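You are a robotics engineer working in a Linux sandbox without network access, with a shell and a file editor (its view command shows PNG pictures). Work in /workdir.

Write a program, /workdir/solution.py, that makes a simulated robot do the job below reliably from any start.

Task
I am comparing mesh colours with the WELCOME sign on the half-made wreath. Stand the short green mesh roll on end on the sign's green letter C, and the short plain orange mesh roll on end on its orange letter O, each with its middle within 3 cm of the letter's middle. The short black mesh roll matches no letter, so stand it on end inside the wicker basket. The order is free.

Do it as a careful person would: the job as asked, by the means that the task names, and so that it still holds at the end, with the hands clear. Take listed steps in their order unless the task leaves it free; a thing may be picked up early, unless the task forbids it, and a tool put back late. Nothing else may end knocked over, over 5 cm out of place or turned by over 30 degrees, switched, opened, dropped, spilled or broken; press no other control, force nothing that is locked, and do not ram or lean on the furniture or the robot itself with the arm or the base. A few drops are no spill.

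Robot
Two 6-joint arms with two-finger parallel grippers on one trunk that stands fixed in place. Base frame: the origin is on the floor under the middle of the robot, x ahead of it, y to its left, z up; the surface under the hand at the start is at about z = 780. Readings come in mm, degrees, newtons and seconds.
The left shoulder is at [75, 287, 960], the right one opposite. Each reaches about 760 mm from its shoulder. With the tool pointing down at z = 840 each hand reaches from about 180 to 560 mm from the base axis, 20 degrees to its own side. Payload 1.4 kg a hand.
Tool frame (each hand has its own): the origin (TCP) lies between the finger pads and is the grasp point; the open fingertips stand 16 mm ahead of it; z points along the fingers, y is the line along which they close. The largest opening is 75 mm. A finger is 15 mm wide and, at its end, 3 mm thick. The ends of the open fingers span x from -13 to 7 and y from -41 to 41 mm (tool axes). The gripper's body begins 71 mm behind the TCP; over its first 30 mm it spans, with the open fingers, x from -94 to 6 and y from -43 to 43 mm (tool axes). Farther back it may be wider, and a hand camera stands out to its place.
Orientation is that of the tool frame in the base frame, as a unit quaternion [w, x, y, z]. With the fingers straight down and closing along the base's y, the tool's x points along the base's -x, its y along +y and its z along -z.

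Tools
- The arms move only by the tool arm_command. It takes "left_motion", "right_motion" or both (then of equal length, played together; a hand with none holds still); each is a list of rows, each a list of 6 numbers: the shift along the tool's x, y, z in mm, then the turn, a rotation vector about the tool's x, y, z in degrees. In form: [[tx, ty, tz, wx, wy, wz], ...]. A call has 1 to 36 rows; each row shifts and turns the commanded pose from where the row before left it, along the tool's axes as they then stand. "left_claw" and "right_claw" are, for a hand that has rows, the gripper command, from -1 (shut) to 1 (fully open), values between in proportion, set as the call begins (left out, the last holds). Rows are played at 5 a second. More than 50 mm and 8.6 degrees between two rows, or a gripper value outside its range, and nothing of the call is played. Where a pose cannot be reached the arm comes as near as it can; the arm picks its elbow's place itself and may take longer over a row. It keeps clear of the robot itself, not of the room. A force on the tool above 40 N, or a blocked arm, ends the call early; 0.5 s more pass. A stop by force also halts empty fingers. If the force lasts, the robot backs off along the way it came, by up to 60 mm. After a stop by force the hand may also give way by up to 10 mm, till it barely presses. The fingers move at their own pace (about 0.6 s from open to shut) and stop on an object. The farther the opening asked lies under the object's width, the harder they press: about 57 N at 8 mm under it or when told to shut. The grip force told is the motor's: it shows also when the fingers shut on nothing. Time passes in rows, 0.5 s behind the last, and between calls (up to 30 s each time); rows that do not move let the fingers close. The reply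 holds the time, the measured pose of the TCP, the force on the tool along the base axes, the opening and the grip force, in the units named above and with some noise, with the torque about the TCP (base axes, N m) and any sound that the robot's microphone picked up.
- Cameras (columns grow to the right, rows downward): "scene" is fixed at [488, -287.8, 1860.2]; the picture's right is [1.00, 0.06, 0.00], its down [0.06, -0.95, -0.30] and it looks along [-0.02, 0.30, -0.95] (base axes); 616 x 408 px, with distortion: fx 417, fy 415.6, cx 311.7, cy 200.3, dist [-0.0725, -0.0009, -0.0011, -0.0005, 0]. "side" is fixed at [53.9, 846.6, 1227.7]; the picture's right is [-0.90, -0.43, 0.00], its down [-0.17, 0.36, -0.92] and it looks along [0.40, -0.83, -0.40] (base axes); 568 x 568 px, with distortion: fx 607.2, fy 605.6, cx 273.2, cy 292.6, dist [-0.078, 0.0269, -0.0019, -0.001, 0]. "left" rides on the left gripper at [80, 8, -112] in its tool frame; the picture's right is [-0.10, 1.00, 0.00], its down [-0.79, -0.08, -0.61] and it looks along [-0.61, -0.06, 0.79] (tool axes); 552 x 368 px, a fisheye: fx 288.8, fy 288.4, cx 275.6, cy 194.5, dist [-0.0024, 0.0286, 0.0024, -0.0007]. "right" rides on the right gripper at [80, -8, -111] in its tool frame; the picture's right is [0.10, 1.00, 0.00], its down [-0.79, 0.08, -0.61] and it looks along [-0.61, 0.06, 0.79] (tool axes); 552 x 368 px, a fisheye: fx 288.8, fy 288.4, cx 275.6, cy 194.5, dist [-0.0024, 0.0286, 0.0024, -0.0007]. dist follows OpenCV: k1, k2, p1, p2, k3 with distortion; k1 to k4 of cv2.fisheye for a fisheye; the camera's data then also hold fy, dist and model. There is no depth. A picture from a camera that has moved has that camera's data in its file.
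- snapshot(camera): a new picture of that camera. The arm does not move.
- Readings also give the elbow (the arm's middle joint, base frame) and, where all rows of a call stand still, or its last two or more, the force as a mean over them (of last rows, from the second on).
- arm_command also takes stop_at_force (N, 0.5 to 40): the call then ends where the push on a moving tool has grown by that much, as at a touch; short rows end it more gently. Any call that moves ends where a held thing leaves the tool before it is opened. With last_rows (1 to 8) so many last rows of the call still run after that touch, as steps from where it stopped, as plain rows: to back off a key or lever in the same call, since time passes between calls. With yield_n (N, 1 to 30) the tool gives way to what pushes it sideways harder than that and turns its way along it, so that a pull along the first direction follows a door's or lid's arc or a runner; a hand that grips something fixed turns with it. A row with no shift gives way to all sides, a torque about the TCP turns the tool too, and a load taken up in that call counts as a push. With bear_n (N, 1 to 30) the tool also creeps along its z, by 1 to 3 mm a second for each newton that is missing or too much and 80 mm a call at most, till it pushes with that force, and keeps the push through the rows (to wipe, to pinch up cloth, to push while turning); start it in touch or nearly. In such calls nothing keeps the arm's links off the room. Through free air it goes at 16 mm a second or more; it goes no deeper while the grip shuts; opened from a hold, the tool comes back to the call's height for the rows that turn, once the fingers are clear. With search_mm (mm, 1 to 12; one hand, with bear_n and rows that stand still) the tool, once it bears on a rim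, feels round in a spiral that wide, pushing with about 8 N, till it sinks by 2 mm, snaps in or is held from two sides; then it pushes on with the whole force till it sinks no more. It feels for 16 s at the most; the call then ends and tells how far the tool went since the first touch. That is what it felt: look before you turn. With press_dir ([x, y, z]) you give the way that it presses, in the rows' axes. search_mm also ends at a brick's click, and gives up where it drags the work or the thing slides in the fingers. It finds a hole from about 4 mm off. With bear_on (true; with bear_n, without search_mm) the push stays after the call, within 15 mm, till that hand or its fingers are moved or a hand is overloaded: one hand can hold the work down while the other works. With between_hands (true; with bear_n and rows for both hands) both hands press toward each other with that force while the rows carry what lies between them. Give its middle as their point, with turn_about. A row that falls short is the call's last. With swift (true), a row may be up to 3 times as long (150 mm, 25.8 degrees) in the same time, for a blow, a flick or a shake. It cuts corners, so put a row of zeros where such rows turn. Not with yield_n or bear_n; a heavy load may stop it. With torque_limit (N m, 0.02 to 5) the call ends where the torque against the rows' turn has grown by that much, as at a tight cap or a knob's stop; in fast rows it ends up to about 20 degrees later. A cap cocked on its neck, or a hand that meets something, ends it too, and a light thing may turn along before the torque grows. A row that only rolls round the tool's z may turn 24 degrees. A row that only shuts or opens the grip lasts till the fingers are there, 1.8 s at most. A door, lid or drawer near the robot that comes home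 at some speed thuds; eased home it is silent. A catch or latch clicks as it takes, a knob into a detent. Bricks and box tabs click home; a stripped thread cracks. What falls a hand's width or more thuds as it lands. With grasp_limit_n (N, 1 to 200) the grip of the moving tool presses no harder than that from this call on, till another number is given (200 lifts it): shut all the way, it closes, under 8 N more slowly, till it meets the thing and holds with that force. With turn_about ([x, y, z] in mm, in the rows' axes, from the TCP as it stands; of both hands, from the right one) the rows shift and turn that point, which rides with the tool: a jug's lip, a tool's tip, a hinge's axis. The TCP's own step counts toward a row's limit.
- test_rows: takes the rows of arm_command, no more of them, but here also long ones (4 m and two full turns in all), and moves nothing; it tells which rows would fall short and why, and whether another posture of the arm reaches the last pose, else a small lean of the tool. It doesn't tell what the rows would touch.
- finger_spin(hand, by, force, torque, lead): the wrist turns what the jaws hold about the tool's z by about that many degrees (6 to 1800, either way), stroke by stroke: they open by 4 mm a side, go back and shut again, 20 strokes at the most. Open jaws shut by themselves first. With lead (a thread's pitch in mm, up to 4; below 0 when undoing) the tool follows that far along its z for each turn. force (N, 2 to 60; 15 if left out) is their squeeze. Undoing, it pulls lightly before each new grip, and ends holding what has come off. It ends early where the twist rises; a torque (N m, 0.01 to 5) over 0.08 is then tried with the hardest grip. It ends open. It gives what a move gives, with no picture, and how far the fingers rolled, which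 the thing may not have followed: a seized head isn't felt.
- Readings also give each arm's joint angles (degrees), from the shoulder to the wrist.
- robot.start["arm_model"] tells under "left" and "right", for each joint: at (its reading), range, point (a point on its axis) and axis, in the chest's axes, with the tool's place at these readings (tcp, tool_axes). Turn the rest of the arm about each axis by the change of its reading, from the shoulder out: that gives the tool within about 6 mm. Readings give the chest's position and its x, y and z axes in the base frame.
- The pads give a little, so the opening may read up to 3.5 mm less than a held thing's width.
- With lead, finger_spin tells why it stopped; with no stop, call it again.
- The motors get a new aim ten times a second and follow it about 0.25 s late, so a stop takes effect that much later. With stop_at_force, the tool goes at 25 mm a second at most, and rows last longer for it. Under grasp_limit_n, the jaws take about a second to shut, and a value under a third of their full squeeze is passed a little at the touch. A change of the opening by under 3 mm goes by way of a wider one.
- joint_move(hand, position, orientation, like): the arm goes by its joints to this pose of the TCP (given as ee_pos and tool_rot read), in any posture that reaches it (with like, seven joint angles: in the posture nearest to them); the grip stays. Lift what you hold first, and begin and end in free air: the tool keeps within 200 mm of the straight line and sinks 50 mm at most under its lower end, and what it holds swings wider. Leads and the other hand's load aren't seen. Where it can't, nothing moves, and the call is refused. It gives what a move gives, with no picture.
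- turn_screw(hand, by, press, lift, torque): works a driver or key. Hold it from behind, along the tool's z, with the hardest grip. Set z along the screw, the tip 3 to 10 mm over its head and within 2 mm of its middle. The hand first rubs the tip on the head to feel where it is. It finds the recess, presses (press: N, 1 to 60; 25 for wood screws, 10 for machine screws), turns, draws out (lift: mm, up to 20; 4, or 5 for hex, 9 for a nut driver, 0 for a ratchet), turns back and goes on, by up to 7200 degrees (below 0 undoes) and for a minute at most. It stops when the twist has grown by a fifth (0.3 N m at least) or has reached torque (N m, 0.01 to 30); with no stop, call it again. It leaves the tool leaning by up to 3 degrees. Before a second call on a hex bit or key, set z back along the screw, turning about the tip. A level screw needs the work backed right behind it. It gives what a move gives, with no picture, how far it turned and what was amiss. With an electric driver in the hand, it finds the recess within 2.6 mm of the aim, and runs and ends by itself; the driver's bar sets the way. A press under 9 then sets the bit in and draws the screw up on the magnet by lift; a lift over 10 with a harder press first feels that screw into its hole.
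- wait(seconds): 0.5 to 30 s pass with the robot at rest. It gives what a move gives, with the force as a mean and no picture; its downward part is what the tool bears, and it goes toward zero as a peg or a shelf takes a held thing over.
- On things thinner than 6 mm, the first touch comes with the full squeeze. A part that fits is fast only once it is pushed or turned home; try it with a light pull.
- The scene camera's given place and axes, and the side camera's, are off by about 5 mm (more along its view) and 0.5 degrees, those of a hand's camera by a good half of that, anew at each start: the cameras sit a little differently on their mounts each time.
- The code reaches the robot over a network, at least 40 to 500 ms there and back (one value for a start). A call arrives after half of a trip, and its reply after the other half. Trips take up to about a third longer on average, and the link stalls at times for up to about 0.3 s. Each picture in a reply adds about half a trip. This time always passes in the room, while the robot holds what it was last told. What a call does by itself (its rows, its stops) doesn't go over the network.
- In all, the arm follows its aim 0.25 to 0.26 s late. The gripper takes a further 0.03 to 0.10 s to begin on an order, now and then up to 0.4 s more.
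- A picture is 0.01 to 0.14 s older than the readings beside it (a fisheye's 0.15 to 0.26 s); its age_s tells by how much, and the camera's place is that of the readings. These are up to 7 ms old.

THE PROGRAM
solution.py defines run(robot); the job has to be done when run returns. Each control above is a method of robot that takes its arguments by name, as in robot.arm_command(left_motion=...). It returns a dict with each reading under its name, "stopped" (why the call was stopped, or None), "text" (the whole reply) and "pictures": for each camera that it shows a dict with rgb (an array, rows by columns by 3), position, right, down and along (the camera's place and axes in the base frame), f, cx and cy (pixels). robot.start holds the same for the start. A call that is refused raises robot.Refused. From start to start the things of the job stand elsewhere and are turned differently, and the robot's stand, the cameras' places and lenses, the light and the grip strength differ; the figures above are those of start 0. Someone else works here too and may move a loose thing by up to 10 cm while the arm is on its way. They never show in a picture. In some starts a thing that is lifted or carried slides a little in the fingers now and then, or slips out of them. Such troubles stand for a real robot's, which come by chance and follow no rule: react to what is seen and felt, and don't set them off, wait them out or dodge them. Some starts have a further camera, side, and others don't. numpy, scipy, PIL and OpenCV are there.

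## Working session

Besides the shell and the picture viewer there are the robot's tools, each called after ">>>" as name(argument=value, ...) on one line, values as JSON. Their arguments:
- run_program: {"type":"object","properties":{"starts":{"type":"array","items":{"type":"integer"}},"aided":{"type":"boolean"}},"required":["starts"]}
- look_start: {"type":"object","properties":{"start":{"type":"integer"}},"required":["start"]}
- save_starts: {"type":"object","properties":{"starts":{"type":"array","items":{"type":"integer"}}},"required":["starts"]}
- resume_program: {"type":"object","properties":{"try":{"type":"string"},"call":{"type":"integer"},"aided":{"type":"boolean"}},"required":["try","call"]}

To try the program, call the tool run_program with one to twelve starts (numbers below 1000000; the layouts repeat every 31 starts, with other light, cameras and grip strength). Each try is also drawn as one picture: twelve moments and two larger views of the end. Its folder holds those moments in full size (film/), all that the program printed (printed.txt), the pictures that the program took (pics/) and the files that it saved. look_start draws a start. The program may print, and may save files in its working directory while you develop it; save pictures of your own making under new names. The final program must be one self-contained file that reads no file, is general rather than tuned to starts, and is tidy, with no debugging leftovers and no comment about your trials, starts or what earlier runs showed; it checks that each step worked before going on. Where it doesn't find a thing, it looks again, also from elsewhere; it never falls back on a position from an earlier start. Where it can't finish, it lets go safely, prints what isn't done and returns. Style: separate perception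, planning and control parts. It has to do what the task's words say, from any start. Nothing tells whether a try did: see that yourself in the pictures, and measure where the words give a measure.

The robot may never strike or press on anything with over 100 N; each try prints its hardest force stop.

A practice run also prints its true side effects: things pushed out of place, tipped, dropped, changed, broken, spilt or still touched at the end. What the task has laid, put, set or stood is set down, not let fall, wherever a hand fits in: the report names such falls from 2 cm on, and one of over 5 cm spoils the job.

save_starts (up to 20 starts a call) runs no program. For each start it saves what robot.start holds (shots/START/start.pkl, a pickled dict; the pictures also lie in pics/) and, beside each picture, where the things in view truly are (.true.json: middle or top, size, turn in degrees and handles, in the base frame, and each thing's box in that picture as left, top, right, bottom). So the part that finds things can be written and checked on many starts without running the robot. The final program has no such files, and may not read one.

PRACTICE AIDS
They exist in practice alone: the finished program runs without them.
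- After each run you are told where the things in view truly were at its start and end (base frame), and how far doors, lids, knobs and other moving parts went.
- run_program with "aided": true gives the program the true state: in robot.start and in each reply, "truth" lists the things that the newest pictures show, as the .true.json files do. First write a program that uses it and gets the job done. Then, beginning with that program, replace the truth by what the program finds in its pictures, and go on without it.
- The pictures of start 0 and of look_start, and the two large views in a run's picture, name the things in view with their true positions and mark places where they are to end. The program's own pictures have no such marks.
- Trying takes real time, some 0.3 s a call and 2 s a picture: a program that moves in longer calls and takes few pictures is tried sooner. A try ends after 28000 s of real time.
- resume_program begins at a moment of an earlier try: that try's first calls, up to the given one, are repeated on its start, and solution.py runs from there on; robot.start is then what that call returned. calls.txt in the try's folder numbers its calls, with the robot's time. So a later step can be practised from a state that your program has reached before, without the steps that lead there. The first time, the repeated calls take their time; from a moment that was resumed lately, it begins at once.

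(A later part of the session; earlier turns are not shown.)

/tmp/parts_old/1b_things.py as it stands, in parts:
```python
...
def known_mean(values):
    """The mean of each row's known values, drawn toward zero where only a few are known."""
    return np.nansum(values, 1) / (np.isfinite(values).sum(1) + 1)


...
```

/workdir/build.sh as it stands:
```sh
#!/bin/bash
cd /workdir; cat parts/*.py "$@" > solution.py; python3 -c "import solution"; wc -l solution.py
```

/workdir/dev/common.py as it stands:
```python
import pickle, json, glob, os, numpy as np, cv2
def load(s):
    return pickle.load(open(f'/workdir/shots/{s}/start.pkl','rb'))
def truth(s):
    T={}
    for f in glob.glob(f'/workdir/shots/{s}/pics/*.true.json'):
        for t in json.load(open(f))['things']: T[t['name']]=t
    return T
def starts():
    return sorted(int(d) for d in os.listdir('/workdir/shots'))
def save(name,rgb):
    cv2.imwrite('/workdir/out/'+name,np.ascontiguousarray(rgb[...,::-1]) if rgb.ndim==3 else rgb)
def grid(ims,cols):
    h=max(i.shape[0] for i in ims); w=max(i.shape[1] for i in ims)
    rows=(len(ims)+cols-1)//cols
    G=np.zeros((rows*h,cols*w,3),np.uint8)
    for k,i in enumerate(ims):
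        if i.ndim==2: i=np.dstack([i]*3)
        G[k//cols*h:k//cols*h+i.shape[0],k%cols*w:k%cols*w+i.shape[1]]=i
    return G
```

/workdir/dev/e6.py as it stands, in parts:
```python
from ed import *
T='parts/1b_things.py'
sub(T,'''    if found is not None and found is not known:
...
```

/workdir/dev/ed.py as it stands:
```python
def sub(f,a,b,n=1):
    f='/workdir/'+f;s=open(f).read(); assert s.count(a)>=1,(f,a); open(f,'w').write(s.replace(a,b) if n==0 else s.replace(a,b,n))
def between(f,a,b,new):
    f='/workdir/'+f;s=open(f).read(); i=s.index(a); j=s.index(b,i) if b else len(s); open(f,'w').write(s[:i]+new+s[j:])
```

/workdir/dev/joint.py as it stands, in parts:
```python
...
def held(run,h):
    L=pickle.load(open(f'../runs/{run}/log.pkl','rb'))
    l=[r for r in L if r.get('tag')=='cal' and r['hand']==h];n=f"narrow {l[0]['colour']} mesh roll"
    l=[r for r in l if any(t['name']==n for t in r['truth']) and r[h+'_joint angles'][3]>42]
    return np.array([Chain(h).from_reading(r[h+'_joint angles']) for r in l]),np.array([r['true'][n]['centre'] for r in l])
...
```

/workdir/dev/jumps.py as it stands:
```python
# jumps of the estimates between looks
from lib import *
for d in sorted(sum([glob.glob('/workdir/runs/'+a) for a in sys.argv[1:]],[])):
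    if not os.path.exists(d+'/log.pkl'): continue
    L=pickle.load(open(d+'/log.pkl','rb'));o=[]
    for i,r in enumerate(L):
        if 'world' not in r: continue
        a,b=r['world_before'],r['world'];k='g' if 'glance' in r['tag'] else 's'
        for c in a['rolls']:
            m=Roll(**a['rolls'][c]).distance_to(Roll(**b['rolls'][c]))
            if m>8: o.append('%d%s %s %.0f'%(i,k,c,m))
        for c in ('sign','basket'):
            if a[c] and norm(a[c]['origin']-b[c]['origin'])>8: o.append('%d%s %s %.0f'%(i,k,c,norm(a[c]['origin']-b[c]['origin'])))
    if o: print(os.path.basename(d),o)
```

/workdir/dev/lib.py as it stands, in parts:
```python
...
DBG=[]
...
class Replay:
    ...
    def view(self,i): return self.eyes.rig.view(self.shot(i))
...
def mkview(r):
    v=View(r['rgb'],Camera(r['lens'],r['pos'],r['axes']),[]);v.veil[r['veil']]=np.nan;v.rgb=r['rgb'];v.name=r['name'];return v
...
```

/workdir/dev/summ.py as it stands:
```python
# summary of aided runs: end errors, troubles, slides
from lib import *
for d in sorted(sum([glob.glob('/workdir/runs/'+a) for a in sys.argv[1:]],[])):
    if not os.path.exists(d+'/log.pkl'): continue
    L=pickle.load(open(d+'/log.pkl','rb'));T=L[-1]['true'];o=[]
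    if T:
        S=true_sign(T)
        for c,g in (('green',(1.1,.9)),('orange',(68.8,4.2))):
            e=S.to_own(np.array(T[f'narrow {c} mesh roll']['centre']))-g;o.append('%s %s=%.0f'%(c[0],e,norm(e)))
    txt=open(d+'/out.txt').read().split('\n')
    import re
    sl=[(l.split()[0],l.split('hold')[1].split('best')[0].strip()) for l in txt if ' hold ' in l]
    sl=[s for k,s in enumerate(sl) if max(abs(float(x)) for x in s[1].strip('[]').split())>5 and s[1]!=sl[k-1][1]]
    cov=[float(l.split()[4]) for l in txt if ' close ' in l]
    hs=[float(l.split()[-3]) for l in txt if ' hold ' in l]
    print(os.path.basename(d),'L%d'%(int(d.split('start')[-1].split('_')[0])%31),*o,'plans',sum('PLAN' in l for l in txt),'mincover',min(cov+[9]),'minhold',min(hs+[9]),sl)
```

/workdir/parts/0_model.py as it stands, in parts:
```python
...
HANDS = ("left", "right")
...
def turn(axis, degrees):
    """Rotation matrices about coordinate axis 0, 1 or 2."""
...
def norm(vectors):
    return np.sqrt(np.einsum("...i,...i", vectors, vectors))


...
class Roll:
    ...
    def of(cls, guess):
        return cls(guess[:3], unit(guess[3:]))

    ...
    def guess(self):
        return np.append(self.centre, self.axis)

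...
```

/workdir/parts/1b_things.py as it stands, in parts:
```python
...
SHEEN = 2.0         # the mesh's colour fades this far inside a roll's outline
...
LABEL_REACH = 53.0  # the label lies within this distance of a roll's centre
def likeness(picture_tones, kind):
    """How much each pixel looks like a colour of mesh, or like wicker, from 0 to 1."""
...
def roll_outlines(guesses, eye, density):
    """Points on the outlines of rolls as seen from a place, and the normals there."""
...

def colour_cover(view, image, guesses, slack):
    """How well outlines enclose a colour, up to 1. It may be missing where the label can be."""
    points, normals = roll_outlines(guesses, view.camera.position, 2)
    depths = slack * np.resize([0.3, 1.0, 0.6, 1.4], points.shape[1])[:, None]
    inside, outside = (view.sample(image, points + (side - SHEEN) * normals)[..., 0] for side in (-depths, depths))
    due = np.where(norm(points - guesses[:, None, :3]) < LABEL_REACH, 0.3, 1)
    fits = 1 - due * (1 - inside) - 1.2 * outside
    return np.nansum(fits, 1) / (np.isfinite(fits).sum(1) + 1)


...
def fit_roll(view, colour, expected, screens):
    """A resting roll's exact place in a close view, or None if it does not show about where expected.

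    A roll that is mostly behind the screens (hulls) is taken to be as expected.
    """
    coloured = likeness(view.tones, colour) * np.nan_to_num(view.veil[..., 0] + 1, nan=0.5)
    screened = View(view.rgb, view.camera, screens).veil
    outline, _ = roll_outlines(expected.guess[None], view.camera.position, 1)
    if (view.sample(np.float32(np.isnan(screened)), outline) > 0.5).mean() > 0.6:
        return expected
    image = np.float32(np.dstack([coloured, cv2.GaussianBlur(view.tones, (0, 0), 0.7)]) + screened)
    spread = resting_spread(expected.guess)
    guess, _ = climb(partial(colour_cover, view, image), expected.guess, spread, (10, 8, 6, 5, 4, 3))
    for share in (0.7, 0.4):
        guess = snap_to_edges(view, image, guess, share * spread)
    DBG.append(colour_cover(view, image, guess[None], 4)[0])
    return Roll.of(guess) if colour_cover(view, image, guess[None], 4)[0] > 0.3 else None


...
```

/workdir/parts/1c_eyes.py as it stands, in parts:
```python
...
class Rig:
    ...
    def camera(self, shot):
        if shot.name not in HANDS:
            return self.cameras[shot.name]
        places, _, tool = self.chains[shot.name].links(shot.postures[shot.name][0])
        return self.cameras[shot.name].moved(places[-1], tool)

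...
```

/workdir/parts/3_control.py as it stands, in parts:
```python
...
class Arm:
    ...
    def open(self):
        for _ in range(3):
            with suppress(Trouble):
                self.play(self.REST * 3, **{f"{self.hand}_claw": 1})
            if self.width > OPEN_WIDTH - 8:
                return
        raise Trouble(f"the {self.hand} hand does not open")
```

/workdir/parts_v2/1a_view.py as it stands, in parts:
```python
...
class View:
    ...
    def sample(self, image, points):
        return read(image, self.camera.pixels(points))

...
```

```bash
cd /workdir/dev && cat > t_mv2.py <<'E'
from lib import *
from multiprocessing import Pool
cv2.setNumThreads(1)
C=pickle.load(open('/workdir/out/close2.pkl','rb'))
st=[];
for k,c in enumerate(C): st.append(3 if 'pick' not in c['tag'] else (0 if k==0 or st[-1]>=2 or C[k-1]['colour']!=c['colour'] else st[-1]+1))
def feats(v,colour,r):
    img=np.float32(np.dstack([likeness(v.tones,colour)]*2)+v.veil)
    p,n=roll_outlines(r.guess[None],v.camera.position,2)
    i,o=(v.sample(img,p+(s-SHEEN)*n)[0,:,0] for s in (-4,4))
    e=norm(p[0]-r.centre)>=LABEL_REACH
    f=lambda x:np.nansum(x)/(np.isfinite(x).sum()+1)
    return f((i-o)[e]),f(i-o),f(o),np.isfinite(i).mean()
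def one(k):
    c=C[k];v=mkview(c['view']);rng=np.random.default_rng(k);o=[]
    t=fit_roll(v,c['colour'],Roll.of(c['guess']),[])
    if not t: return []
    o.append((k,st[k],1,DBG[-1],*feats(v,c['colour'],t),0))
    for _ in range(4):
        d=rng.uniform(30,100);a=rng.uniform(-180,180)
        e=Roll(t.centre+d*turn(2,a)[:,0],t.axis)
        s=fit_roll(v,c['colour'],e,[])
        if s and norm(s.centre-t.centre)>10 and norm(s.centre-e.centre)<(50,25,20,50)[st[k]]: o.append((k,st[k],0,DBG[-1],*feats(v,c['colour'],s),norm(s.centre-t.centre)))
    return o
O=np.array(sum(Pool(2).map(one,range(len(C))),[]));np.save('/workdir/out/mv.npy',O)
np.set_printoptions(precision=2)
for s in range(4):
    T=O[(O[:,1]==s)&(O[:,2]==1)];F=O[(O[:,1]==s)&(O[:,2]==0)];print('stage',s,len(T),len(F))
    for j,n in zip(range(3,8),['cover','ends','all','out','vis']): print('  ',n,'true',np.percentile(T[:,j],[0,3,10,50,100]),'false',np.percentile(F[:,j],[0,50,75,90,100]))
E
python3 t_mv2.py
```

```text
stage 0 71 93
   cover true [ 0.47  0.48  0.54  0.62  0.84] false [ 0.3   0.38  0.41  0.48  0.65]
   ends true [ 0.39  0.43  0.5   0.61  0.93] false [-0.09  0.    0.21  0.4   0.64]
   all true [ 0.27  0.31  0.41  0.71  0.95] false [-0.1   0.    0.11  0.42  0.74]
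   out true [ 0.    0.    0.    0.    0.14] false [ 0.    0.01  0.06  0.16  0.34]
   vis true [ 0.46  0.49  0.5   0.54  1.  ] false [ 0.22  0.66  0.72  0.78  1.  ]
stage 1 71 51
   cover true [ 0.44  0.49  0.54  0.71  0.86] false [ 0.3   0.35  0.41  0.49  0.62]
   ends true [ 0.39  0.42  0.5   0.81  0.95] false [-0.08  0.02  0.53  0.79  0.83]
   all true [ 0.23  0.3   0.42  0.79  0.97] false [-0.05  0.02  0.49  0.6   0.72]
   out true [ 0.   0.   0.   0.   0.1] false [ 0.    0.02  0.21  0.32  0.4 ]
   vis true [ 0.4   0.41  0.43  0.46  1.  ] false [ 0.18  0.59  0.67  0.78  1.  ]
stage 2 71 75
   cover true [ 0.4   0.43  0.54  0.73  0.89] false [ 0.3   0.38  0.44  0.58  0.69]
   ends true [ 0.25  0.25  0.53  0.88  0.96] false [-0.08  0.    0.    0.28  0.69]
   all true [ 0.19  0.2   0.48  0.76  0.98] false [-0.09  0.01  0.35  0.46  0.6 ]
   out true [ 0.    0.    0.    0.    0.07] false [ 0.    0.    0.03  0.1   0.37]
   vis true [ 0.57  0.64  0.69  0.72  1.  ] false [ 0.15  0.59  0.69  0.85  1.  ]
stage 3 71 86
   cover true [ 0.46  0.48  0.55  0.73  0.87] false [ 0.3   0.39  0.48  0.57  0.62]
   ends true [ 0.37  0.41  0.47  0.86  0.95] false [-0.07  0.2   0.57  0.71  0.82]
   all true [ 0.23  0.3   0.38  0.82  0.96] false [-0.03  0.22  0.51  0.6   0.72]
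   out true [ 0.    0.    0.    0.    0.12] false [ 0.    0.03  0.15  0.32  0.38]
   vis true [ 0.34  0.37  0.4   0.46  1.  ] false [ 0.06  0.57  0.69  0.81  1.  ]
```

```bash
cd /workdir/dev && python3 -c "
import numpy as np
O=np.load('/workdir/out/mv.npy');T=O[O[:,2]==1];F=O[O[:,2]==0]
np.set_printoptions(precision=2,suppress=True)
for k in (0,1,2,3):
  for j,n in ((4,'ends'),(5,'all')):
    t=T[:,j]-k*T[:,6];f=F[:,j]-k*F[:,6]
    print(k,n,np.sort(t)[:6],[(th,(f>th).sum()) for th in (.05,.1,.15,.2)],len(F))
print(T[np.argsort(-T[:,6])[:8]])
f=F[:,4]-F[:,6];print(F[(f>.12)&(F[:,1]==1)])
"
```

```text
0 ends [0.25 0.25 0.25 0.25 0.27 0.37] [(0.05, np.int64(127)), (0.1, np.int64(115)), (0.15, np.int64(106)), (0.2, np.int64(97))] 305
0 all [0.19 0.2  0.2  0.21 0.23 0.23] [(0.05, np.int64(138)), (0.1, np.int64(116)), (0.15, np.int64(104)), (0.2, np.int64(100))] 305
1 ends [0.19 0.21 0.24 0.25 0.26 0.27] [(0.05, np.int64(112)), (0.1, np.int64(94)), (0.15, np.int64(85)), (0.2, np.int64(76))] 305
1 all [0.14 0.17 0.17 0.2  0.22 0.23] [(0.05, np.int64(116)), (0.1, np.int64(102)), (0.15, np.int64(88)), (0.2, np.int64(82))] 305
2 ends [0.12 0.12 0.18 0.22 0.25 0.26] [(0.05, np.int64(77)), (0.1, np.int64(65)), (0.15, np.int64(53)), (0.2, np.int64(44))] 305
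2 all [0.08 0.13 0.16 0.16 0.2  0.21] [(0.05, np.int64(82)), (0.1, np.int64(70)), (0.15, np.int64(53)), (0.2, np.int64(46))] 305
3 ends [-0.02  0.06  0.14  0.21  0.22  0.25] [(0.05, np.int64(52)), (0.1, np.int64(43)), (0.15, np.int64(37)), (0.2, np.int64(34))] 305
3 all [0.02 0.03 0.09 0.14 0.19 0.19] [(0.05, np.int64(62)), (0.1, np.int64(48)), (0.15, np.int64(39)), (0.2, np.int64(36))] 305
[[156.     0.     1.     0.56   0.39   0.44   0.14   0.54   0.  ]
 [ 11.     3.     1.     0.66   0.95   0.8    0.12   0.43   0.  ]
 [111.     3.     1.     0.53   0.59   0.61   0.11   0.57   0.  ]
 [ 85.     1.     1.     0.54   0.5    0.69   0.1    0.57   0.  ]
 [203.     3.     1.     0.7    0.95   0.79   0.09   0.49   0.  ]
 [152.     0.     1.     0.73   0.78   0.88   0.09   0.56   0.  ]
 [ 84.     0.     1.     0.58   0.52   0.69   0.08   0.54   0.  ]
 [101.     1.     1.     0.67   0.89   0.82   0.08   0.43   0.  ]]
[[ 41.     1.     0.     0.48   0.83   0.72   0.25   0.49  45.76]
 [ 45.     1.     0.     0.47   0.58   0.58   0.24   0.57  54.53]
 [ 69.     1.     0.     0.43   0.66   0.6    0.37   0.57  54.02]
 [ 77.     1.     0.     0.54   0.62   0.59   0.24   0.63  89.57]
 [109.     1.     0.     0.42   0.28   0.16   0.03   0.53  88.76]
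 [117.     1.     0.     0.36   0.48   0.5    0.     0.31  75.05]
 [125.     1.     0.     0.48   0.81   0.68   0.28   0.54  43.47]
 [129.     1.     0.     0.35   0.35   0.35   0.     0.18 102.24]
 [129.     1.     0.     0.4    0.41   0.39   0.     0.31  75.52]
 [137.     1.     0.     0.51   0.67   0.7    0.28   0.6   67.96]
 [137.     1.     0.     0.32   0.66   0.48   0.4    0.57  66.99]
 [153.     1.     0.     0.5    0.81   0.6    0.29   0.6   80.64]
 [153.     1.     0.     0.41   0.8    0.58   0.32   0.56  47.3 ]
 [165.     1.     0.     0.62   0.71   0.59   0.19   0.51  51.43]
 [181.     1.     0.     0.45   0.75   0.63   0.32   0.6   74.04]
 [201.     1.     0.     0.49   0.79   0.53   0.33   0.66  88.23]
 [201.     1.     0.     0.51   0.79   0.55   0.3    0.59  50.88]]
```

```bash
cd /workdir/dev && cat > moved.py <<'E'
# true displacements of things while no hand is shut
from lib import *
n=0
for d in sorted(sum([glob.glob('/workdir/runs/'+a) for a in sys.argv[1:]],[])):
    if not os.path.exists(d+'/log.pkl'): continue
    L=pickle.load(open(d+'/log.pkl','rb'));last={};held=set();o=[];n+=1
    for i,r in enumerate(L):
        for t in r.get('truth') or []:
            p=np.array(t.get('centre') or t.get('top'));k=t['name']
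            if min(norm(p-r[h+'_ee_pos']) for h in HANDS)<70: held.add(k)
            if k in last and k not in held and norm(p-last[k])>4: o.append((i,k,p-last[k]))
            last[k]=p
    if o: print(os.path.basename(d),o[:4])
print(n)
E
python3 moved.py '01[0-9]_*' '021_*' 2>&1 | cut -c1-250 | tail -12
cat > e7.py <<'E'
from ed import *
T='parts/1b_things.py'
sub(T,'''    DBG.append(colour_cover(view, image, guess[None], 4)[0])
    return Roll.of(guess) if colour_cover(view, image, guess[None], 4)[0] > 0.3 else None
''','''    points, normals = roll_outlines(guess[None], view.camera.position, 2)
    inside, outside = (view.sample(image + view.veil, points + (side - SHEEN) * normals)[..., 0] for side in (-4, 4))
    DBG.append(known_mean(inside - outside)[0])
    shows = colour_cover(view, image, guess[None], 4) > 0.3 and known_mean(inside - outside) > 0.07
    return Roll.of(guess) if shows else None
''')
sub(T,'''    fits = 1 - due * (1 - inside) - 1.2 * outside
    return np.nansum(fits, 1) / (np.isfinite(fits).sum(1) + 1)
''','''    return known_mean(1 - due * (1 - inside) - 1.2 * outside)
''')
sub(T,'''def colour_cover(''','''def known_mean(values):
    return np.nansum(values, -1) / (np.isfinite(values).sum(-1) + 1)


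def colour_cover(''')
E
python3 e7.py; cd ..; ./build.sh dev/harness.py
```

```text
018_start226 [(12, 'tied mesh curl', array([  6.,  28., -39.])), (12, 'tied mesh curl', array([29., 62., -8.])), (12, 'tied mesh curl', array([ -54., -113.,   16.])), (12, 'tied mesh curl', array([-32., -18., -26.]))]
018_start227 [(12, 'tied mesh curl', array([ 36.,   9.,  10.])), (12, 'tied mesh curl', array([  2., -97.,  37.])), (12, 'tied mesh curl', array([-15.,  24., -39.])), (12, 'tied mesh curl', array([ 60.,  14.,  40.]))]
018_start228 [(10, 'tied mesh curl', array([ 24., -64.,   8.])), (10, 'tied mesh curl', array([ 13.,  73.,   2.])), (10, 'tied mesh curl', array([  2., -97.,  37.])), (11, 'tied mesh curl', array([-39.,  88., -47.]))]
018_start229 [(9, 'tied mesh curl', array([ 36.,   9.,  10.])), (9, 'tied mesh curl', array([-13., -73.,  -2.])), (9, 'tied mesh curl', array([ 15., -24.,  39.])), (10, 'tied mesh curl', array([-38.,  88., -47.]))]
019_start224 [(9, 'tied mesh curl', array([ 37.,   9.,  10.])), (9, 'tied mesh curl', array([-13., -73.,  -2.])), (9, 'tied mesh curl', array([ 15., -24.,  39.])), (10, 'tied mesh curl', array([-39.,  88., -47.]))]
019_start226 [(12, 'tied mesh curl', array([  6.,  28., -39.])), (12, 'tied mesh curl', array([29., 62., -8.])), (12, 'tied mesh curl', array([ -54., -113.,   16.])), (12, 'tied mesh curl', array([-32., -18., -26.]))]
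019_start227 [(12, 'tied mesh curl', array([ 36.,   9.,  10.])), (12, 'tied mesh curl', array([  2., -97.,  37.])), (12, 'tied mesh curl', array([-15.,  24., -39.])), (12, 'tied mesh curl', array([ 60.,  14.,  40.]))]
019_start230 [(9, 'tied mesh curl', array([ 36.,   9.,  10.])), (9, 'tied mesh curl', array([-13., -73.,  -2.])), (9, 'tied mesh curl', array([ 15., -24.,  39.])), (10, 'tied mesh curl', array([-38.,  88., -47.]))]
019_start231 [(9, 'tied mesh curl', array([ 37.,   9.,  10.])), (9, 'tied mesh curl', array([-13., -73.,  -2.])), (9, 'tied mesh curl', array([ 15., -24.,  39.])), (10, 'tied mesh curl', array([-39.,  88., -47.]))]
019_start232 [(9, 'tied mesh curl', array([ 36.,   9.,  10.])), (9, 'tied mesh curl', array([-13., -73.,  -2.])), (9, 'tied mesh curl', array([ 15., -24.,  39.])), (10, 'tied mesh curl', array([-38.,  88., -47.]))]
021_start303 [(12, 'tied mesh curl', array([ 37.,   9.,  10.])), (12, 'tied mesh curl', array([-13., -73.,  -2.])), (12, 'tied mesh curl', array([ 15., -24.,  39.])), (12, 'tied mesh curl', array([ 45.,  39.,   1.]))]
57
1764 solution.py
```

>>> run_program(starts=[312,314,315,316,317,318,319,320,321,322,323,324])

```text
start 312: the program ran to its end; ended at 350 s after 196 calls; force stops 0; side effects: none; picture: runs/022_start312/film.png
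truly, at the start (base frame, mm): narrow black mesh roll middle [444.0, -13.0, 850.0], turned 67.0 degrees; basket top [403.0, 413.0, 788.0], turned 11.0 degrees; narrow green mesh roll middle [313.0, 92.0, 850.0], turned 118.0 degrees; welcome sign middle [763.0, 72.0, 801.0], turned -84.0 degrees; narrow orange mesh roll middle [367.0, -170.0, 850.0], turned -92.0 degrees; sign face top [774.0, -49.0, 803.0], turned -85.0 degrees; curl basket middle [403.0, 413.0, 825.0], turned 11.0 degrees; narrow white mesh roll middle [385.0, -370.0, 850.0], turned -90.0 degrees
truly, at the end (base frame, mm): narrow black mesh roll middle [397.0, 406.0, 858.0], turned 151.0 degrees; basket top [403.0, 413.0, 788.0], turned 11.0 degrees; narrow green mesh roll middle [760.0, 83.0, 873.0], turned 155.0 degrees; welcome sign middle [763.0, 72.0, 801.0], turned -84.0 degrees; narrow orange mesh roll middle [773.0, -8.0, 873.0], turned -62.0 degrees; sign face top [774.0, -49.0, 803.0], turned -85.0 degrees; narrow white mesh roll middle [385.0, -370.0, 850.0], turned -90.0 degrees; curl basket middle [403.0, 413.0, 825.0], turned 11.0 degrees
While moving the black roll: it is no longer in the fingers.
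Done: all three rolls stand in their places.
cpu 133 s, 90 pictures

start 314: the program ran to its end; ended at 344 s after 187 calls; force stops 0; side effects: none; picture: runs/022_start314/film.png
truly, at the start (base frame, mm): narrow black mesh roll middle [441.0, 186.0, 850.0], turned 52.0 degrees; basket top [422.0, 364.0, 789.0], turned 7.0 degrees; narrow green mesh roll middle [413.0, 1.0, 850.0], turned 27.0 degrees; welcome sign middle [763.0, 72.0, 801.0], turned -84.0 degrees; narrow orange mesh roll middle [323.0, -183.0, 850.0], turned -93.0 degrees; sign face top [774.0, -49.0, 803.0], turned -85.0 degrees; curl basket middle [422.0, 364.0, 826.0], turned 7.0 degrees; narrow white mesh roll middle [324.0, -300.0, 850.0], turned -90.0 degrees
truly, at the end (base frame, mm): narrow black mesh roll middle [424.0, 363.0, 859.0], turned 82.0 degrees; basket top [422.0, 364.0, 789.0], turned 7.0 degrees; narrow green mesh roll middle [763.0, 74.0, 873.0], turned 30.0 degrees; welcome sign middle [763.0, 72.0, 801.0], turned -84.0 degrees; narrow orange mesh roll middle [758.0, 1.0, 873.0], turned -58.0 degrees; sign face top [774.0, -49.0, 803.0], turned -85.0 degrees; narrow white mesh roll middle [324.0, -300.0, 850.0], turned -90.0 degrees; curl basket middle [422.0, 364.0, 826.0], turned 7.0 degrees
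Done: all three rolls stand in their places.
cpu 122 s, 82 pictures

start 315: the program ran to its end; ended at 400 s after 187 calls; force stops 0; side effects: none; picture: runs/022_start315/film.png
truly, at the start (base frame, mm): narrow black mesh roll middle [404.0, 194.0, 850.0], turned 162.0 degrees; basket top [218.0, 659.0, 788.0], turned 119.0 degrees; narrow green mesh roll middle [361.0, -11.0, 850.0], turned -25.0 degrees; welcome sign middle [713.0, 22.0, 801.0], turned -84.0 degrees; narrow orange mesh roll middle [371.0, -123.0, 850.0], turned 84.0 degrees; sign face top [724.0, -99.0, 803.0], turned -85.0 degrees; curl basket middle [218.0, 659.0, 825.0], turned 119.0 degrees; narrow white mesh roll middle [335.0, -401.0, 850.0], turned -90.0 degrees; flat striped mesh piece middle [562.0, 700.0, 782.0], its own corners [[467.0, 827.0, 787.0], [467.0, 573.0, 790.0], [657.0, 573.0, 790.0], [658.0, 827.0, 787.0]], 100% lying open
truly, at the end (base frame, mm): narrow black mesh roll middle [222.0, 652.0, 858.0], turned -119.0 degrees; narrow green mesh roll middle [718.0, 29.0, 873.0], turned -25.0 degrees; welcome sign middle [713.0, 22.0, 801.0], turned -84.0 degrees; narrow orange mesh roll middle [720.0, -52.0, 873.0], turned 72.0 degrees; sign face top [724.0, -99.0, 803.0], turned -85.0 degrees; narrow white mesh roll middle [335.0, -401.0, 850.0], turned -90.0 degrees
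Done: all three rolls stand in their places.
cpu 131 s, 82 pictures

start 316: the program ran to its end; ended at 373 s after 215 calls; force stops 0; side effects: none; picture: runs/022_start316/film.png
truly, at the start (base frame, mm): narrow black mesh roll middle [466.0, -73.0, 850.0], turned 14.0 degrees; basket top [392.0, 172.0, 788.0], turned 150.0 degrees; narrow green mesh roll middle [320.0, -145.0, 850.0], turned 179.0 degrees; welcome sign middle [763.0, -28.0, 801.0], turned -84.0 degrees; narrow orange mesh roll middle [439.0, -339.0, 850.0], turned 145.0 degrees; sign face top [775.0, -149.0, 803.0], turned -85.0 degrees; curl basket middle [392.0, 172.0, 825.0], turned 150.0 degrees; narrow white mesh roll middle [385.0, -505.0, 850.0], turned -90.0 degrees
truly, at the end (base frame, mm): narrow black mesh roll middle [391.0, 169.0, 858.0], turned 32.0 degrees; basket top [392.0, 172.0, 788.0], turned 150.0 degrees; narrow green mesh roll middle [756.0, -21.0, 873.0], turned -151.0 degrees; welcome sign middle [763.0, -28.0, 801.0], turned -84.0 degrees; narrow orange mesh roll middle [771.0, -102.0, 873.0], turned 171.0 degrees; sign face top [775.0, -149.0, 803.0], turned -85.0 degrees; narrow white mesh roll middle [385.0, -505.0, 850.0], turned -90.0 degrees; curl basket middle [392.0, 172.0, 825.0], turned 150.0 degrees
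Trying again to set the orange roll down: the right hand did not get to its place.
Done: all three rolls stand in their places.
cpu 128 s, 94 pictures

start 317: the program ran to its end; ended at 329 s after 188 calls; force stops 0; side effects: none; picture: runs/022_start317/film.png
truly, at the start (base frame, mm): narrow black mesh roll middle [458.0, 41.0, 850.0], turned -169.0 degrees; basket top [376.0, 377.0, 788.0], turned -66.0 degrees; narrow green mesh roll middle [359.0, -10.0, 850.0], turned -47.0 degrees; welcome sign middle [763.0, 22.0, 801.0], turned -84.0 degrees; narrow orange mesh roll middle [354.0, -225.0, 850.0], turned 91.0 degrees; sign face top [774.0, -99.0, 803.0], turned -85.0 degrees; curl basket middle [376.0, 377.0, 825.0], turned -66.0 degrees; narrow white mesh roll middle [385.0, -407.0, 850.0], turned -90.0 degrees
truly, at the end (base frame, mm): narrow black mesh roll middle [373.0, 372.0, 858.0], turned -151.0 degrees; basket top [376.0, 377.0, 788.0], turned -66.0 degrees; narrow green mesh roll middle [755.0, 35.0, 873.0], turned -32.0 degrees; welcome sign middle [763.0, 22.0, 801.0], turned -84.0 degrees; narrow orange mesh roll middle [775.0, -54.0, 873.0], turned 55.0 degrees; sign face top [774.0, -99.0, 803.0], turned -85.0 degrees; narrow white mesh roll middle [385.0, -407.0, 850.0], turned -90.0 degrees; curl basket middle [376.0, 377.0, 825.0], turned -66.0 degrees
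Done: all three rolls stand in their places.
cpu 122 s, 82 pictures

start 318: the program ran to its end; ended at 334 s after 198 calls; force stops 0; side effects: none; picture: runs/022_start318/film.png
truly, at the start (base frame, mm): narrow black mesh roll middle [495.0, -29.0, 850.0], turned -59.0 degrees; basket top [376.0, 251.0, 788.0], turned 61.0 degrees; narrow green mesh roll middle [334.0, -33.0, 850.0], turned -70.0 degrees; welcome sign middle [763.0, -28.0, 801.0], turned -84.0 degrees; narrow orange mesh roll middle [446.0, -255.0, 850.0], turned -89.0 degrees; sign face top [774.0, -149.0, 803.0], turned -85.0 degrees; curl basket middle [376.0, 251.0, 825.0], turned 61.0 degrees; narrow white mesh roll middle [385.0, -451.0, 850.0], turned -90.0 degrees
truly, at the end (base frame, mm): narrow black mesh roll middle [372.0, 245.0, 858.0], turned -35.0 degrees; basket top [376.0, 251.0, 788.0], turned 61.0 degrees; narrow green mesh roll middle [751.0, -18.0, 873.0], turned -50.0 degrees; welcome sign middle [763.0, -28.0, 801.0], turned -84.0 degrees; narrow orange mesh roll middle [770.0, -101.0, 873.0], turned -77.0 degrees; sign face top [774.0, -149.0, 803.0], turned -85.0 degrees; narrow white mesh roll middle [385.0, -451.0, 850.0], turned -90.0 degrees; curl basket middle [376.0, 251.0, 825.0], turned 61.0 degrees
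Done: all three rolls stand in their places.
cpu 130 s, 88 pictures

start 319: the program ran to its end; ended at 342 s after 188 calls; force stops 0; side effects: none; picture: runs/022_start319/film.png
truly, at the start (base frame, mm): narrow black mesh roll middle [490.0, 173.0, 850.0], turned -26.0 degrees; basket top [692.0, 298.0, 788.0], turned -102.0 degrees; narrow green mesh roll middle [489.0, -84.0, 851.0], turned -57.0 degrees; welcome sign middle [802.0, -135.0, 801.0], turned -129.0 degrees; narrow orange mesh roll middle [359.0, 32.0, 850.0], turned -49.0 degrees; sign face top [725.0, -229.0, 803.0], turned -130.0 degrees; narrow white mesh roll middle [194.0, -209.0, 850.0], turned -135.0 degrees; small bowl middle [269.0, -523.0, 801.0], turned -135.0 degrees; plywood plaque middle [481.0, -509.0, 783.0], turned -131.0 degrees; bead jar lid middle [290.0, -651.0, 859.0], turned -135.0 degrees; bead jar middle [290.0, -651.0, 821.0], turned -135.0 degrees; paint dish middle [407.0, -633.0, 793.0], turned -135.0 degrees; sponge middle [170.0, -651.0, 796.0]
truly, at the end (base frame, mm): narrow black mesh roll middle [683.0, 299.0, 858.0], turned -8.0 degrees; basket top [692.0, 298.0, 788.0], turned -102.0 degrees; narrow green mesh roll middle [809.0, -125.0, 873.0], turned -89.0 degrees; welcome sign middle [802.0, -135.0, 801.0], turned -129.0 degrees; narrow orange mesh roll middle [757.0, -194.0, 873.0], turned -74.0 degrees; sign face top [725.0, -229.0, 803.0], turned -130.0 degrees; narrow white mesh roll middle [194.0, -209.0, 850.0], turned -135.0 degrees; small bowl middle [269.0, -523.0, 801.0], turned -135.0 degrees; bead jar lid middle [290.0, -651.0, 859.0], turned -135.0 degrees; plywood plaque middle [481.0, -509.0, 783.0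], turned -131.0 degrees; bead jar middle [290.0, -651.0, 821.0], turned -135.0 degrees
Done: all three rolls stand in their places.
cpu 124 s, 82 pictures

start 320: the program ran to its end; ended at 326 s after 189 calls; force stops 0; side effects: none; picture: runs/022_start320/film.png
truly, at the start (base frame, mm): narrow black mesh roll middle [363.0, -249.0, 850.0], turned 97.0 degrees; basket top [425.0, 84.0, 788.0], turned 127.0 degrees; narrow green mesh roll middle [464.0, -265.0, 850.0], turned 90.0 degrees; welcome sign middle [813.0, -178.0, 801.0], turned -84.0 degrees; narrow orange mesh roll middle [352.0, -372.0, 850.0], turned 20.0 degrees; sign face top [825.0, -299.0, 803.0], turned -85.0 degrees; curl basket middle [425.0, 84.0, 825.0], turned 127.0 degrees; narrow white mesh roll middle [435.0, -662.0, 850.0], turned -90.0 degrees
truly, at the end (base frame, mm): narrow black mesh roll middle [419.0, 81.0, 858.0], turned 144.0 degrees; basket top [425.0, 84.0, 788.0], turned 127.0 degrees; narrow green mesh roll middle [808.0, -166.0, 873.0], turned 92.0 degrees; welcome sign middle [813.0, -178.0, 801.0], turned -84.0 degrees; narrow orange mesh roll middle [817.0, -252.0, 873.0], turned 3.0 degrees; sign face top [825.0, -299.0, 803.0], turned -85.0 degrees; curl basket middle [425.0, 84.0, 825.0], turned 127.0 degrees; narrow white mesh roll middle [435.0, -662.0, 850.0], turned -90.0 degrees
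Done: all three rolls stand in their places.
cpu 124 s, 82 pictures

start 321: the program ran to its end; ended at 332 s after 190 calls; force stops 0; side effects: none; picture: runs/022_start321/film.png
truly, at the start (base frame, mm): narrow black mesh roll middle [413.0, 324.0, 850.0], turned 105.0 degrees; basket top [332.0, 651.0, 788.0], turned 97.0 degrees; narrow green mesh roll middle [295.0, 201.0, 850.0], turned -132.0 degrees; welcome sign middle [763.0, 172.0, 801.0], turned -84.0 degrees; narrow orange mesh roll middle [385.0, 108.0, 850.0], turned -90.0 degrees; sign face top [775.0, 51.0, 803.0], turned -85.0 degrees; narrow white mesh roll middle [385.0, -122.0, 850.0], turned -90.0 degrees; small bowl middle [660.0, -480.0, 801.0], turned -90.0 degrees; curl basket middle [332.0, 651.0, 825.0], turned 97.0 degrees; plywood plaque middle [800.0, -320.0, 783.0], turned -86.0 degrees
truly, at the end (base frame, mm): narrow black mesh roll middle [333.0, 652.0, 858.0], turned 153.0 degrees; narrow green mesh roll middle [765.0, 185.0, 873.0], turned -102.0 degrees; welcome sign middle [763.0, 172.0, 801.0], turned -84.0 degrees; narrow orange mesh roll middle [771.0, 97.0, 873.0], turned -138.0 degrees; sign face top [775.0, 51.0, 803.0], turned -85.0 degrees; narrow white mesh roll middle [385.0, -122.0, 850.0], turned -90.0 degrees; curl basket middle [332.0, 651.0, 825.0], turned 97.0 degrees
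Done: all three rolls stand in their places.
cpu 123 s, 82 pictures

start 322: the program ran to its end; ended at 326 s after 186 calls; force stops 0; side effects: none; picture: runs/022_start322/film.png
truly, at the start (base frame, mm): narrow black mesh roll middle [349.0, 121.0, 850.0], turned -174.0 degrees; basket top [425.0, 341.0, 788.0], turned 75.0 degrees; narrow green mesh roll middle [419.0, -78.0, 850.0], turned 19.0 degrees; welcome sign middle [763.0, 72.0, 801.0], turned -84.0 degrees; narrow orange mesh roll middle [455.0, -248.0, 850.0], turned -88.0 degrees; sign face top [774.0, -49.0, 803.0], turned -85.0 degrees; curl basket middle [425.0, 341.0, 825.0], turned 75.0 degrees; narrow white mesh roll middle [385.0, -359.0, 850.0], turned -90.0 degrees
truly, at the end (base frame, mm): narrow black mesh roll middle [421.0, 336.0, 858.0], turned -137.0 degrees; basket top [425.0, 341.0, 788.0], turned 75.0 degrees; narrow green mesh roll middle [756.0, 85.0, 873.0], turned 25.0 degrees; welcome sign middle [763.0, 72.0, 801.0], turned -84.0 degrees; narrow orange mesh roll middle [768.0, -2.0, 873.0], turned -45.0 degrees; sign face top [774.0, -49.0, 803.0], turned -85.0 degrees; narrow white mesh roll middle [385.0, -359.0, 850.0], turned -90.0 degrees; curl basket middle [425.0, 341.0, 825.0], turned 75.0 degrees
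Done: all three rolls stand in their places.
cpu 121 s, 82 pictures

start 323: the program ran to its end; ended at 401 s after 248 calls; force stops 0; side effects: none; picture: runs/022_start323/film.png
truly, at the start (base frame, mm): narrow black mesh roll middle [418.0, 39.0, 850.0], turned 169.0 degrees; basket top [362.0, 459.0, 788.0], turned -116.0 degrees; narrow green mesh roll middle [314.0, 115.0, 850.0], turned -46.0 degrees; welcome sign middle [763.0, 22.0, 801.0], turned -84.0 degrees; narrow orange mesh roll middle [337.0, 17.0, 850.0], turned -91.0 degrees; sign face top [774.0, -99.0, 803.0], turned -85.0 degrees; narrow white mesh roll middle [385.0, -300.0, 850.0], turned -90.0 degrees; curl basket middle [362.0, 459.0, 825.0], turned -116.0 degrees
truly, at the end (base frame, mm): narrow black mesh roll middle [364.0, 453.0, 858.0], turned -161.0 degrees; basket top [362.0, 459.0, 788.0], turned -116.0 degrees; narrow green mesh roll middle [752.0, 36.0, 873.0], turned 4.0 degrees; welcome sign middle [763.0, 22.0, 801.0], turned -84.0 degrees; narrow orange mesh roll middle [771.0, -51.0, 873.0], turned -133.0 degrees; sign face top [774.0, -99.0, 803.0], turned -85.0 degrees; narrow white mesh roll middle [385.0, -300.0, 850.0], turned -90.0 degrees; curl basket middle [362.0, 459.0, 825.0], turned -116.0 degrees
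Done: all three rolls stand in their places.
cpu 145 s, 108 pictures

start 324: the program ran to its end; ended at 378 s after 188 calls; force stops 0; side effects: none; picture: runs/022_start324/film.png
truly, at the start (base frame, mm): narrow black mesh roll middle [450.0, 112.0, 850.0], turned -107.0 degrees; basket top [411.0, 380.0, 788.0], turned 69.0 degrees; narrow green mesh roll middle [407.0, 21.0, 850.0], turned -178.0 degrees; welcome sign middle [763.0, 22.0, 801.0], turned -84.0 degrees; narrow orange mesh roll middle [444.0, -169.0, 850.0], turned -167.0 degrees; sign face top [774.0, -99.0, 803.0], turned -85.0 degrees; curl basket middle [411.0, 380.0, 825.0], turned 69.0 degrees; narrow white mesh roll middle [332.0, -350.0, 850.0], turned -90.0 degrees
truly, at the end (base frame, mm): narrow black mesh roll middle [413.0, 377.0, 858.0], turned -131.0 degrees; basket top [411.0, 380.0, 788.0], turned 69.0 degrees; narrow green mesh roll middle [765.0, 30.0, 873.0], turned -172.0 degrees; welcome sign middle [763.0, 22.0, 801.0], turned -84.0 degrees; narrow orange mesh roll middle [770.0, -50.0, 873.0], turned -173.0 degrees; sign face top [775.0, -99.0, 803.0], turned -85.0 degrees; narrow white mesh roll middle [332.0, -350.0, 850.0], turned -90.0 degrees; curl basket middle [411.0, 380.0, 825.0], turned 69.0 degrees
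Done: all three rolls stand in their places.
cpu 126 s, 82 pictures
```

```bash
cd /workdir && sed -i "s/if k in last and k not in held/if k in last and k not in held and sum(x['name']==k for x in r['truth'])==1 and ('narrow' in k or k in('basket','welcome sign'))/" dev/moved.py && cd dev && python3 moved.py '01[0-7]_*' '021_*' | cut -c1-200 | tail; python3 jumps.py '022_*'; python3 summ.py '022_*'; cat > calls.py <<'E'
from lib import *
L=pickle.load(open(f'/workdir/runs/{sys.argv[1]}/log.pkl','rb'));h=sys.argv[2]
for i in range(int(sys.argv[3]),int(sys.argv[4])):
    r=L[i]
    if r['call']=='snapshot': continue
    snd=[l for l in r['text'].split('\n') if 'ound' in l or 'thud' in l]
    print(i,r['call'][:4],r['time_s'],np.array(r[h+'_ee_pos']),np.array(r[h+'_contact_force']),r[h+'_gripper_width'],r[h+'_grasp_force'],r['stopped'] or '',*snd)
E
python3 calls.py 022_start312 left 64 84; cd ..; for s in 312 316 323; do echo $s; sed -e 's/ white.*|.*//' runs/022_start$s/out.txt | grep -v -e 'close pick' | cut -c1-170 | grep -e PLAN -e '^[A-Z]' -e hold; done
```

```text
017_start221 [(64, 'narrow orange mesh roll', array([-1.,  1., 27.])), (67, 'narrow orange mesh roll', array([439., 181.,  -2.]))]
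45
022_start314 ['96s orange 19']
022_start315 ['187s black 17']
022_start323 ['199s green 15']
022_start312 L2 plans 3 mincover 0.44 minhold 0.35 [('72', '[-8.3  0.8  0.4]'), ('162', '[-7.1  0.  -0.2]'), ('170', '[-7.1 -0.4 -3.2]')]
022_start314 L4 plans 3 mincover 0.37 minhold 0.64 [('71', '[-6.   0.6 -1. ]'), ('79', '[-6.   0.6 -4. ]')]
022_start315 L5 plans 3 mincover 0.33 minhold 0.87 []
022_start316 L6 plans 3 mincover 0.42 minhold 0.81 [('79', '[-3.  -1.  -6.4]')]
022_start317 L7 plans 3 mincover 0.39 minhold 0.9 []
022_start318 L8 plans 3 mincover 0.65 minhold 0.95 []
022_start319 L9 plans 3 mincover 0.45 minhold 0.95 []
022_start320 L10 plans 3 mincover 0.51 minhold 0.9 []
022_start321 L11 plans 3 mincover 0.47 minhold 0.86 []
022_start322 L12 plans 3 mincover 0.37 minhold 0.92 []
022_start323 L13 plans 4 mincover 0.29 minhold 0.61 [('173', '[-0.3 -4.8 -8.8]')]
022_start324 L14 plans 3 mincover 0.29 minhold 0.85 [('164', '[-21.    0.6  -1. ]')]
64 arm_ 151.0 [440.7 -10.1 884.4] [-3.6  1.1 -0.1] 75.0 0.1 
65 wait 152.2 [440.7 -10.1 884.3] [-3.7  2.9 -1.1] 75.0 0.1 
67 arm_ 153.9 [442.1 -10.3 886.4] [-1.3  0.   0.9] 54.1 51.4 
68 wait 155.1 [442.1 -10.2 886.3] [ 0.3  0.7  0.1] 54.1 50.9 
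70 arm_ 157.1 [441.  -10.5 914.2] [ 0.4 -1.  -2.1] 54.1 50.0 
71 wait 158.2 [441.1 -10.5 914.2] [ 0.3 -0.9 -2.6] 54.1 50.3 
73 arm_ 165.1 [  400.5   406.4  1013.4] [-0.7 -0.4  0.4] 55.0 0.1  heard: thud
74 wait 166.2 [  401.8   407.4  1013.7] [ 0.5  0.   2.1] 0.0 39.1 
79 wait 171.1 [  401.6   407.5  1013.4] [-0.1 -0.3  2.2] 0.0 39.7 
81 arm_ 173.5 [  401.8   408.1  1011.8] [-0.7  0.   1.2] 75.0 0.0 
82 arm_ 177.1 [  307.1   344.8  1133.8] [-0.2 -1.6 -2.6] 75.0 0.1 
83 wait 178.2 [  307.    345.1  1134.1] [ 0.1 -1.6 -2.9] 75.0 0.1 
312
49 PLAN black left 4.0 [447.4  -8.1 889.4 -66.   -0.1  65.1] [401.5 412.4 898.   18.    0.   65. ] True [-372.  -331.9]
72  hold [-8.3  0.8  0.4] best [-8.3  0.8  0.4] 0.97 old 0.12
80  hold [-8.3  0.8  0.4] best [-43.2  -6.8 -16.8] 0.35 old 0.02
While moving the black roll: it is no longer in the fingers.
96 PLAN orange left 9.5 [ 369.  -166.   888.8  -54.    -0.    10. ] [760.    4.4 913.3 -24.    0.1   6. ] True [75.2 -7.5]
117  hold [0. 0. 0.] best [0. 0. 0.] 0.98 old 0.98
125  hold [-1.5 -1.6 -1.6] best [-1.5 -1.6 -1.6] 0.95 old 0.57
131  hold [-1.5 -1.6 -1.6] best [-1.5 -1.8 -1.4] 0.95 old 0.95
141 PLAN green left 5.0 [315.3  98.3 888.6 -66.   -0.   15.1] [760.2  89.9 912.7 -36.    0.6  13.1] True [-11.  -3.]
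162  hold [-7.1  0.  -0.2] best [-7.1  0.  -0.2] 0.95 old 0.11
170  hold [-7.1 -0.4 -3.2] best [-7.1 -0.4 -3.2] 0.76 old 0.58
172  hold [-7.1 -0.4 -3.2] best [-7.1 -0.4 -3.2] 0.76 old 0.76
180  hold [-7.1 -0.4 -3.2] best [-7.5  0.  -2. ] 0.80 old 0.80
186  hold [-7.1 -0.4 -3.2] best [-7.5 -0.4 -2. ] 0.86 old 0.85
Done: all three rolls stand in their places.
316
49 PLAN orange right 1.7 [ 429.6 -343.2  886.5   -6.    -0.8   14.9] [ 765.  -105.7  912.    18.     0.    15. ] True [75.2  1.5]
71  hold [0. 0. 0.] best [0. 0. 0.] 0.95 old 0.95
79  hold [-3.  -1.  -6.4] best [-3.  -1.  -6.4] 0.83 old 0.04
81  hold [-3.  -1.  -6.4] best [-3.  -1.  -6.4] 0.83 old 0.83
89  hold [-3.  -1.  -6.4] best [-3.  -1.  -6.4] 0.82 old 0.82
Trying again to set the orange roll down: the right hand did not get to its place.
95  hold [-3.  -1.  -6.4] best [-3.  -1.  -6.4] 0.83 old 0.83
103  hold [-3.  -1.  -6.4] best [-3.  -1.  -6.4] 0.83 old 0.83
113  hold [-3.  -1.  -6.4] best [-3.  -1.  -6.4] 0.81 old 0.81
123 PLAN black left 2.9 [458.4 -72.3 887.  -42.    1.   64.6] [379.7 171.6 898.  -24.    0.   65. ] True [-233.8 -356.3]
146  hold [0. 0. 0.] best [-0.4  0.4  0. ] 0.97 old 0.97
154  hold [0. 0. 0.] best [-1.6  1.6  0.6] 0.92 old 0.91
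161  hold [0. 0. 0.] best [-0.8  0.8  0.4] 0.94 old 0.93
171 PLAN green left 8.4 [ 313.2 -143.   888.3  -66.     0.3   10.1] [746.1 -18.  912.8 -30.    1.6   8.7] True [-11.  -6.]
192  hold [-1.9  0.  -0.2] best [-1.9  0.  -0.2] 0.98 old 0.58
200  hold [-1.9  0.  -0.2] best [-1.5  0.4 -1. ] 0.92 old 0.90
205  hold [-1.9  0.  -0.2] best [-1.1  0.  -1.8] 0.91 old 0.89
Done: all three rolls stand in their places.
323
49 PLAN black left 4.7 [417.7  40.4 888.5   0.    1.4  79.3] [364.7 453.7 898.   30.    0.   80. ] True [-471.1 -359.8]
71  hold [-2.6 -0.4  0. ] best [-2.6 -0.4  0. ] 0.77 old 0.10
79  hold [-2.6 -0.4  0. ] best [-2.6  0.  -0.4] 0.76 old 0.76
87  hold [-2.6 -0.4  0. ] best [-2.6 -0.4  0. ] 0.78 old 0.78
97 PLAN orange right 3.2 [338.9  12.9 887.   60.   -0.3  15. ] [768.5 -57.1 912.7  18.    0.1  13. ] True [75.2 -1.5]
118  hold [0. 0. 0.] best [0. 0. 0.] 0.99 old 0.99
126  hold [0. 0. 0.] best [0.  0.4 0. ] 0.87 old 0.87
134  hold [0. 0. 0.] best [0.  0.4 0. ] 0.87 old 0.87
144 PLAN green left 8.9 [315.  121.  889.8 -66.    0.3   9.6] [755.8  36.7 913.3 -30.    0.6   6. ] True [-11.  -3.]
165  hold [0. 0. 0.] best [0. 0. 0.] 0.99 old 0.99
173  hold [-0.3 -4.8 -8.8] best [-0.3 -4.8 -8.8] 0.61 old 0.08
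175  hold [-0.3 -4.8 -8.8] best [ 0.1 -4.  -8.8] 0.61 old 0.61
183  hold [-0.3 -4.8 -8.8] best [-0.5 -3.8 -6.8] 0.64 old 0.62
189  hold [-0.3 -4.8 -8.8] best [-0.3 -4.8 -8.8] 0.62 old 0.62
199 PLAN green left 6.6 [743.1  36.  913.1 -36.   -1.9   5.4] [759.3  35.3 912.7 -30.    0.3   4. ] True [-11.  -3.]
224  hold [0. 0. 0.] best [0. 0. 0.] 0.97 old 0.97
232  hold [0. 0. 0.] best [ 0.4  0.  -0.8] 0.89 old 0.88
238  hold [0. 0. 0.] best [ 0.4  0.  -0.8] 0.90 old 0.89
Done: all three rolls stand in their places.
```

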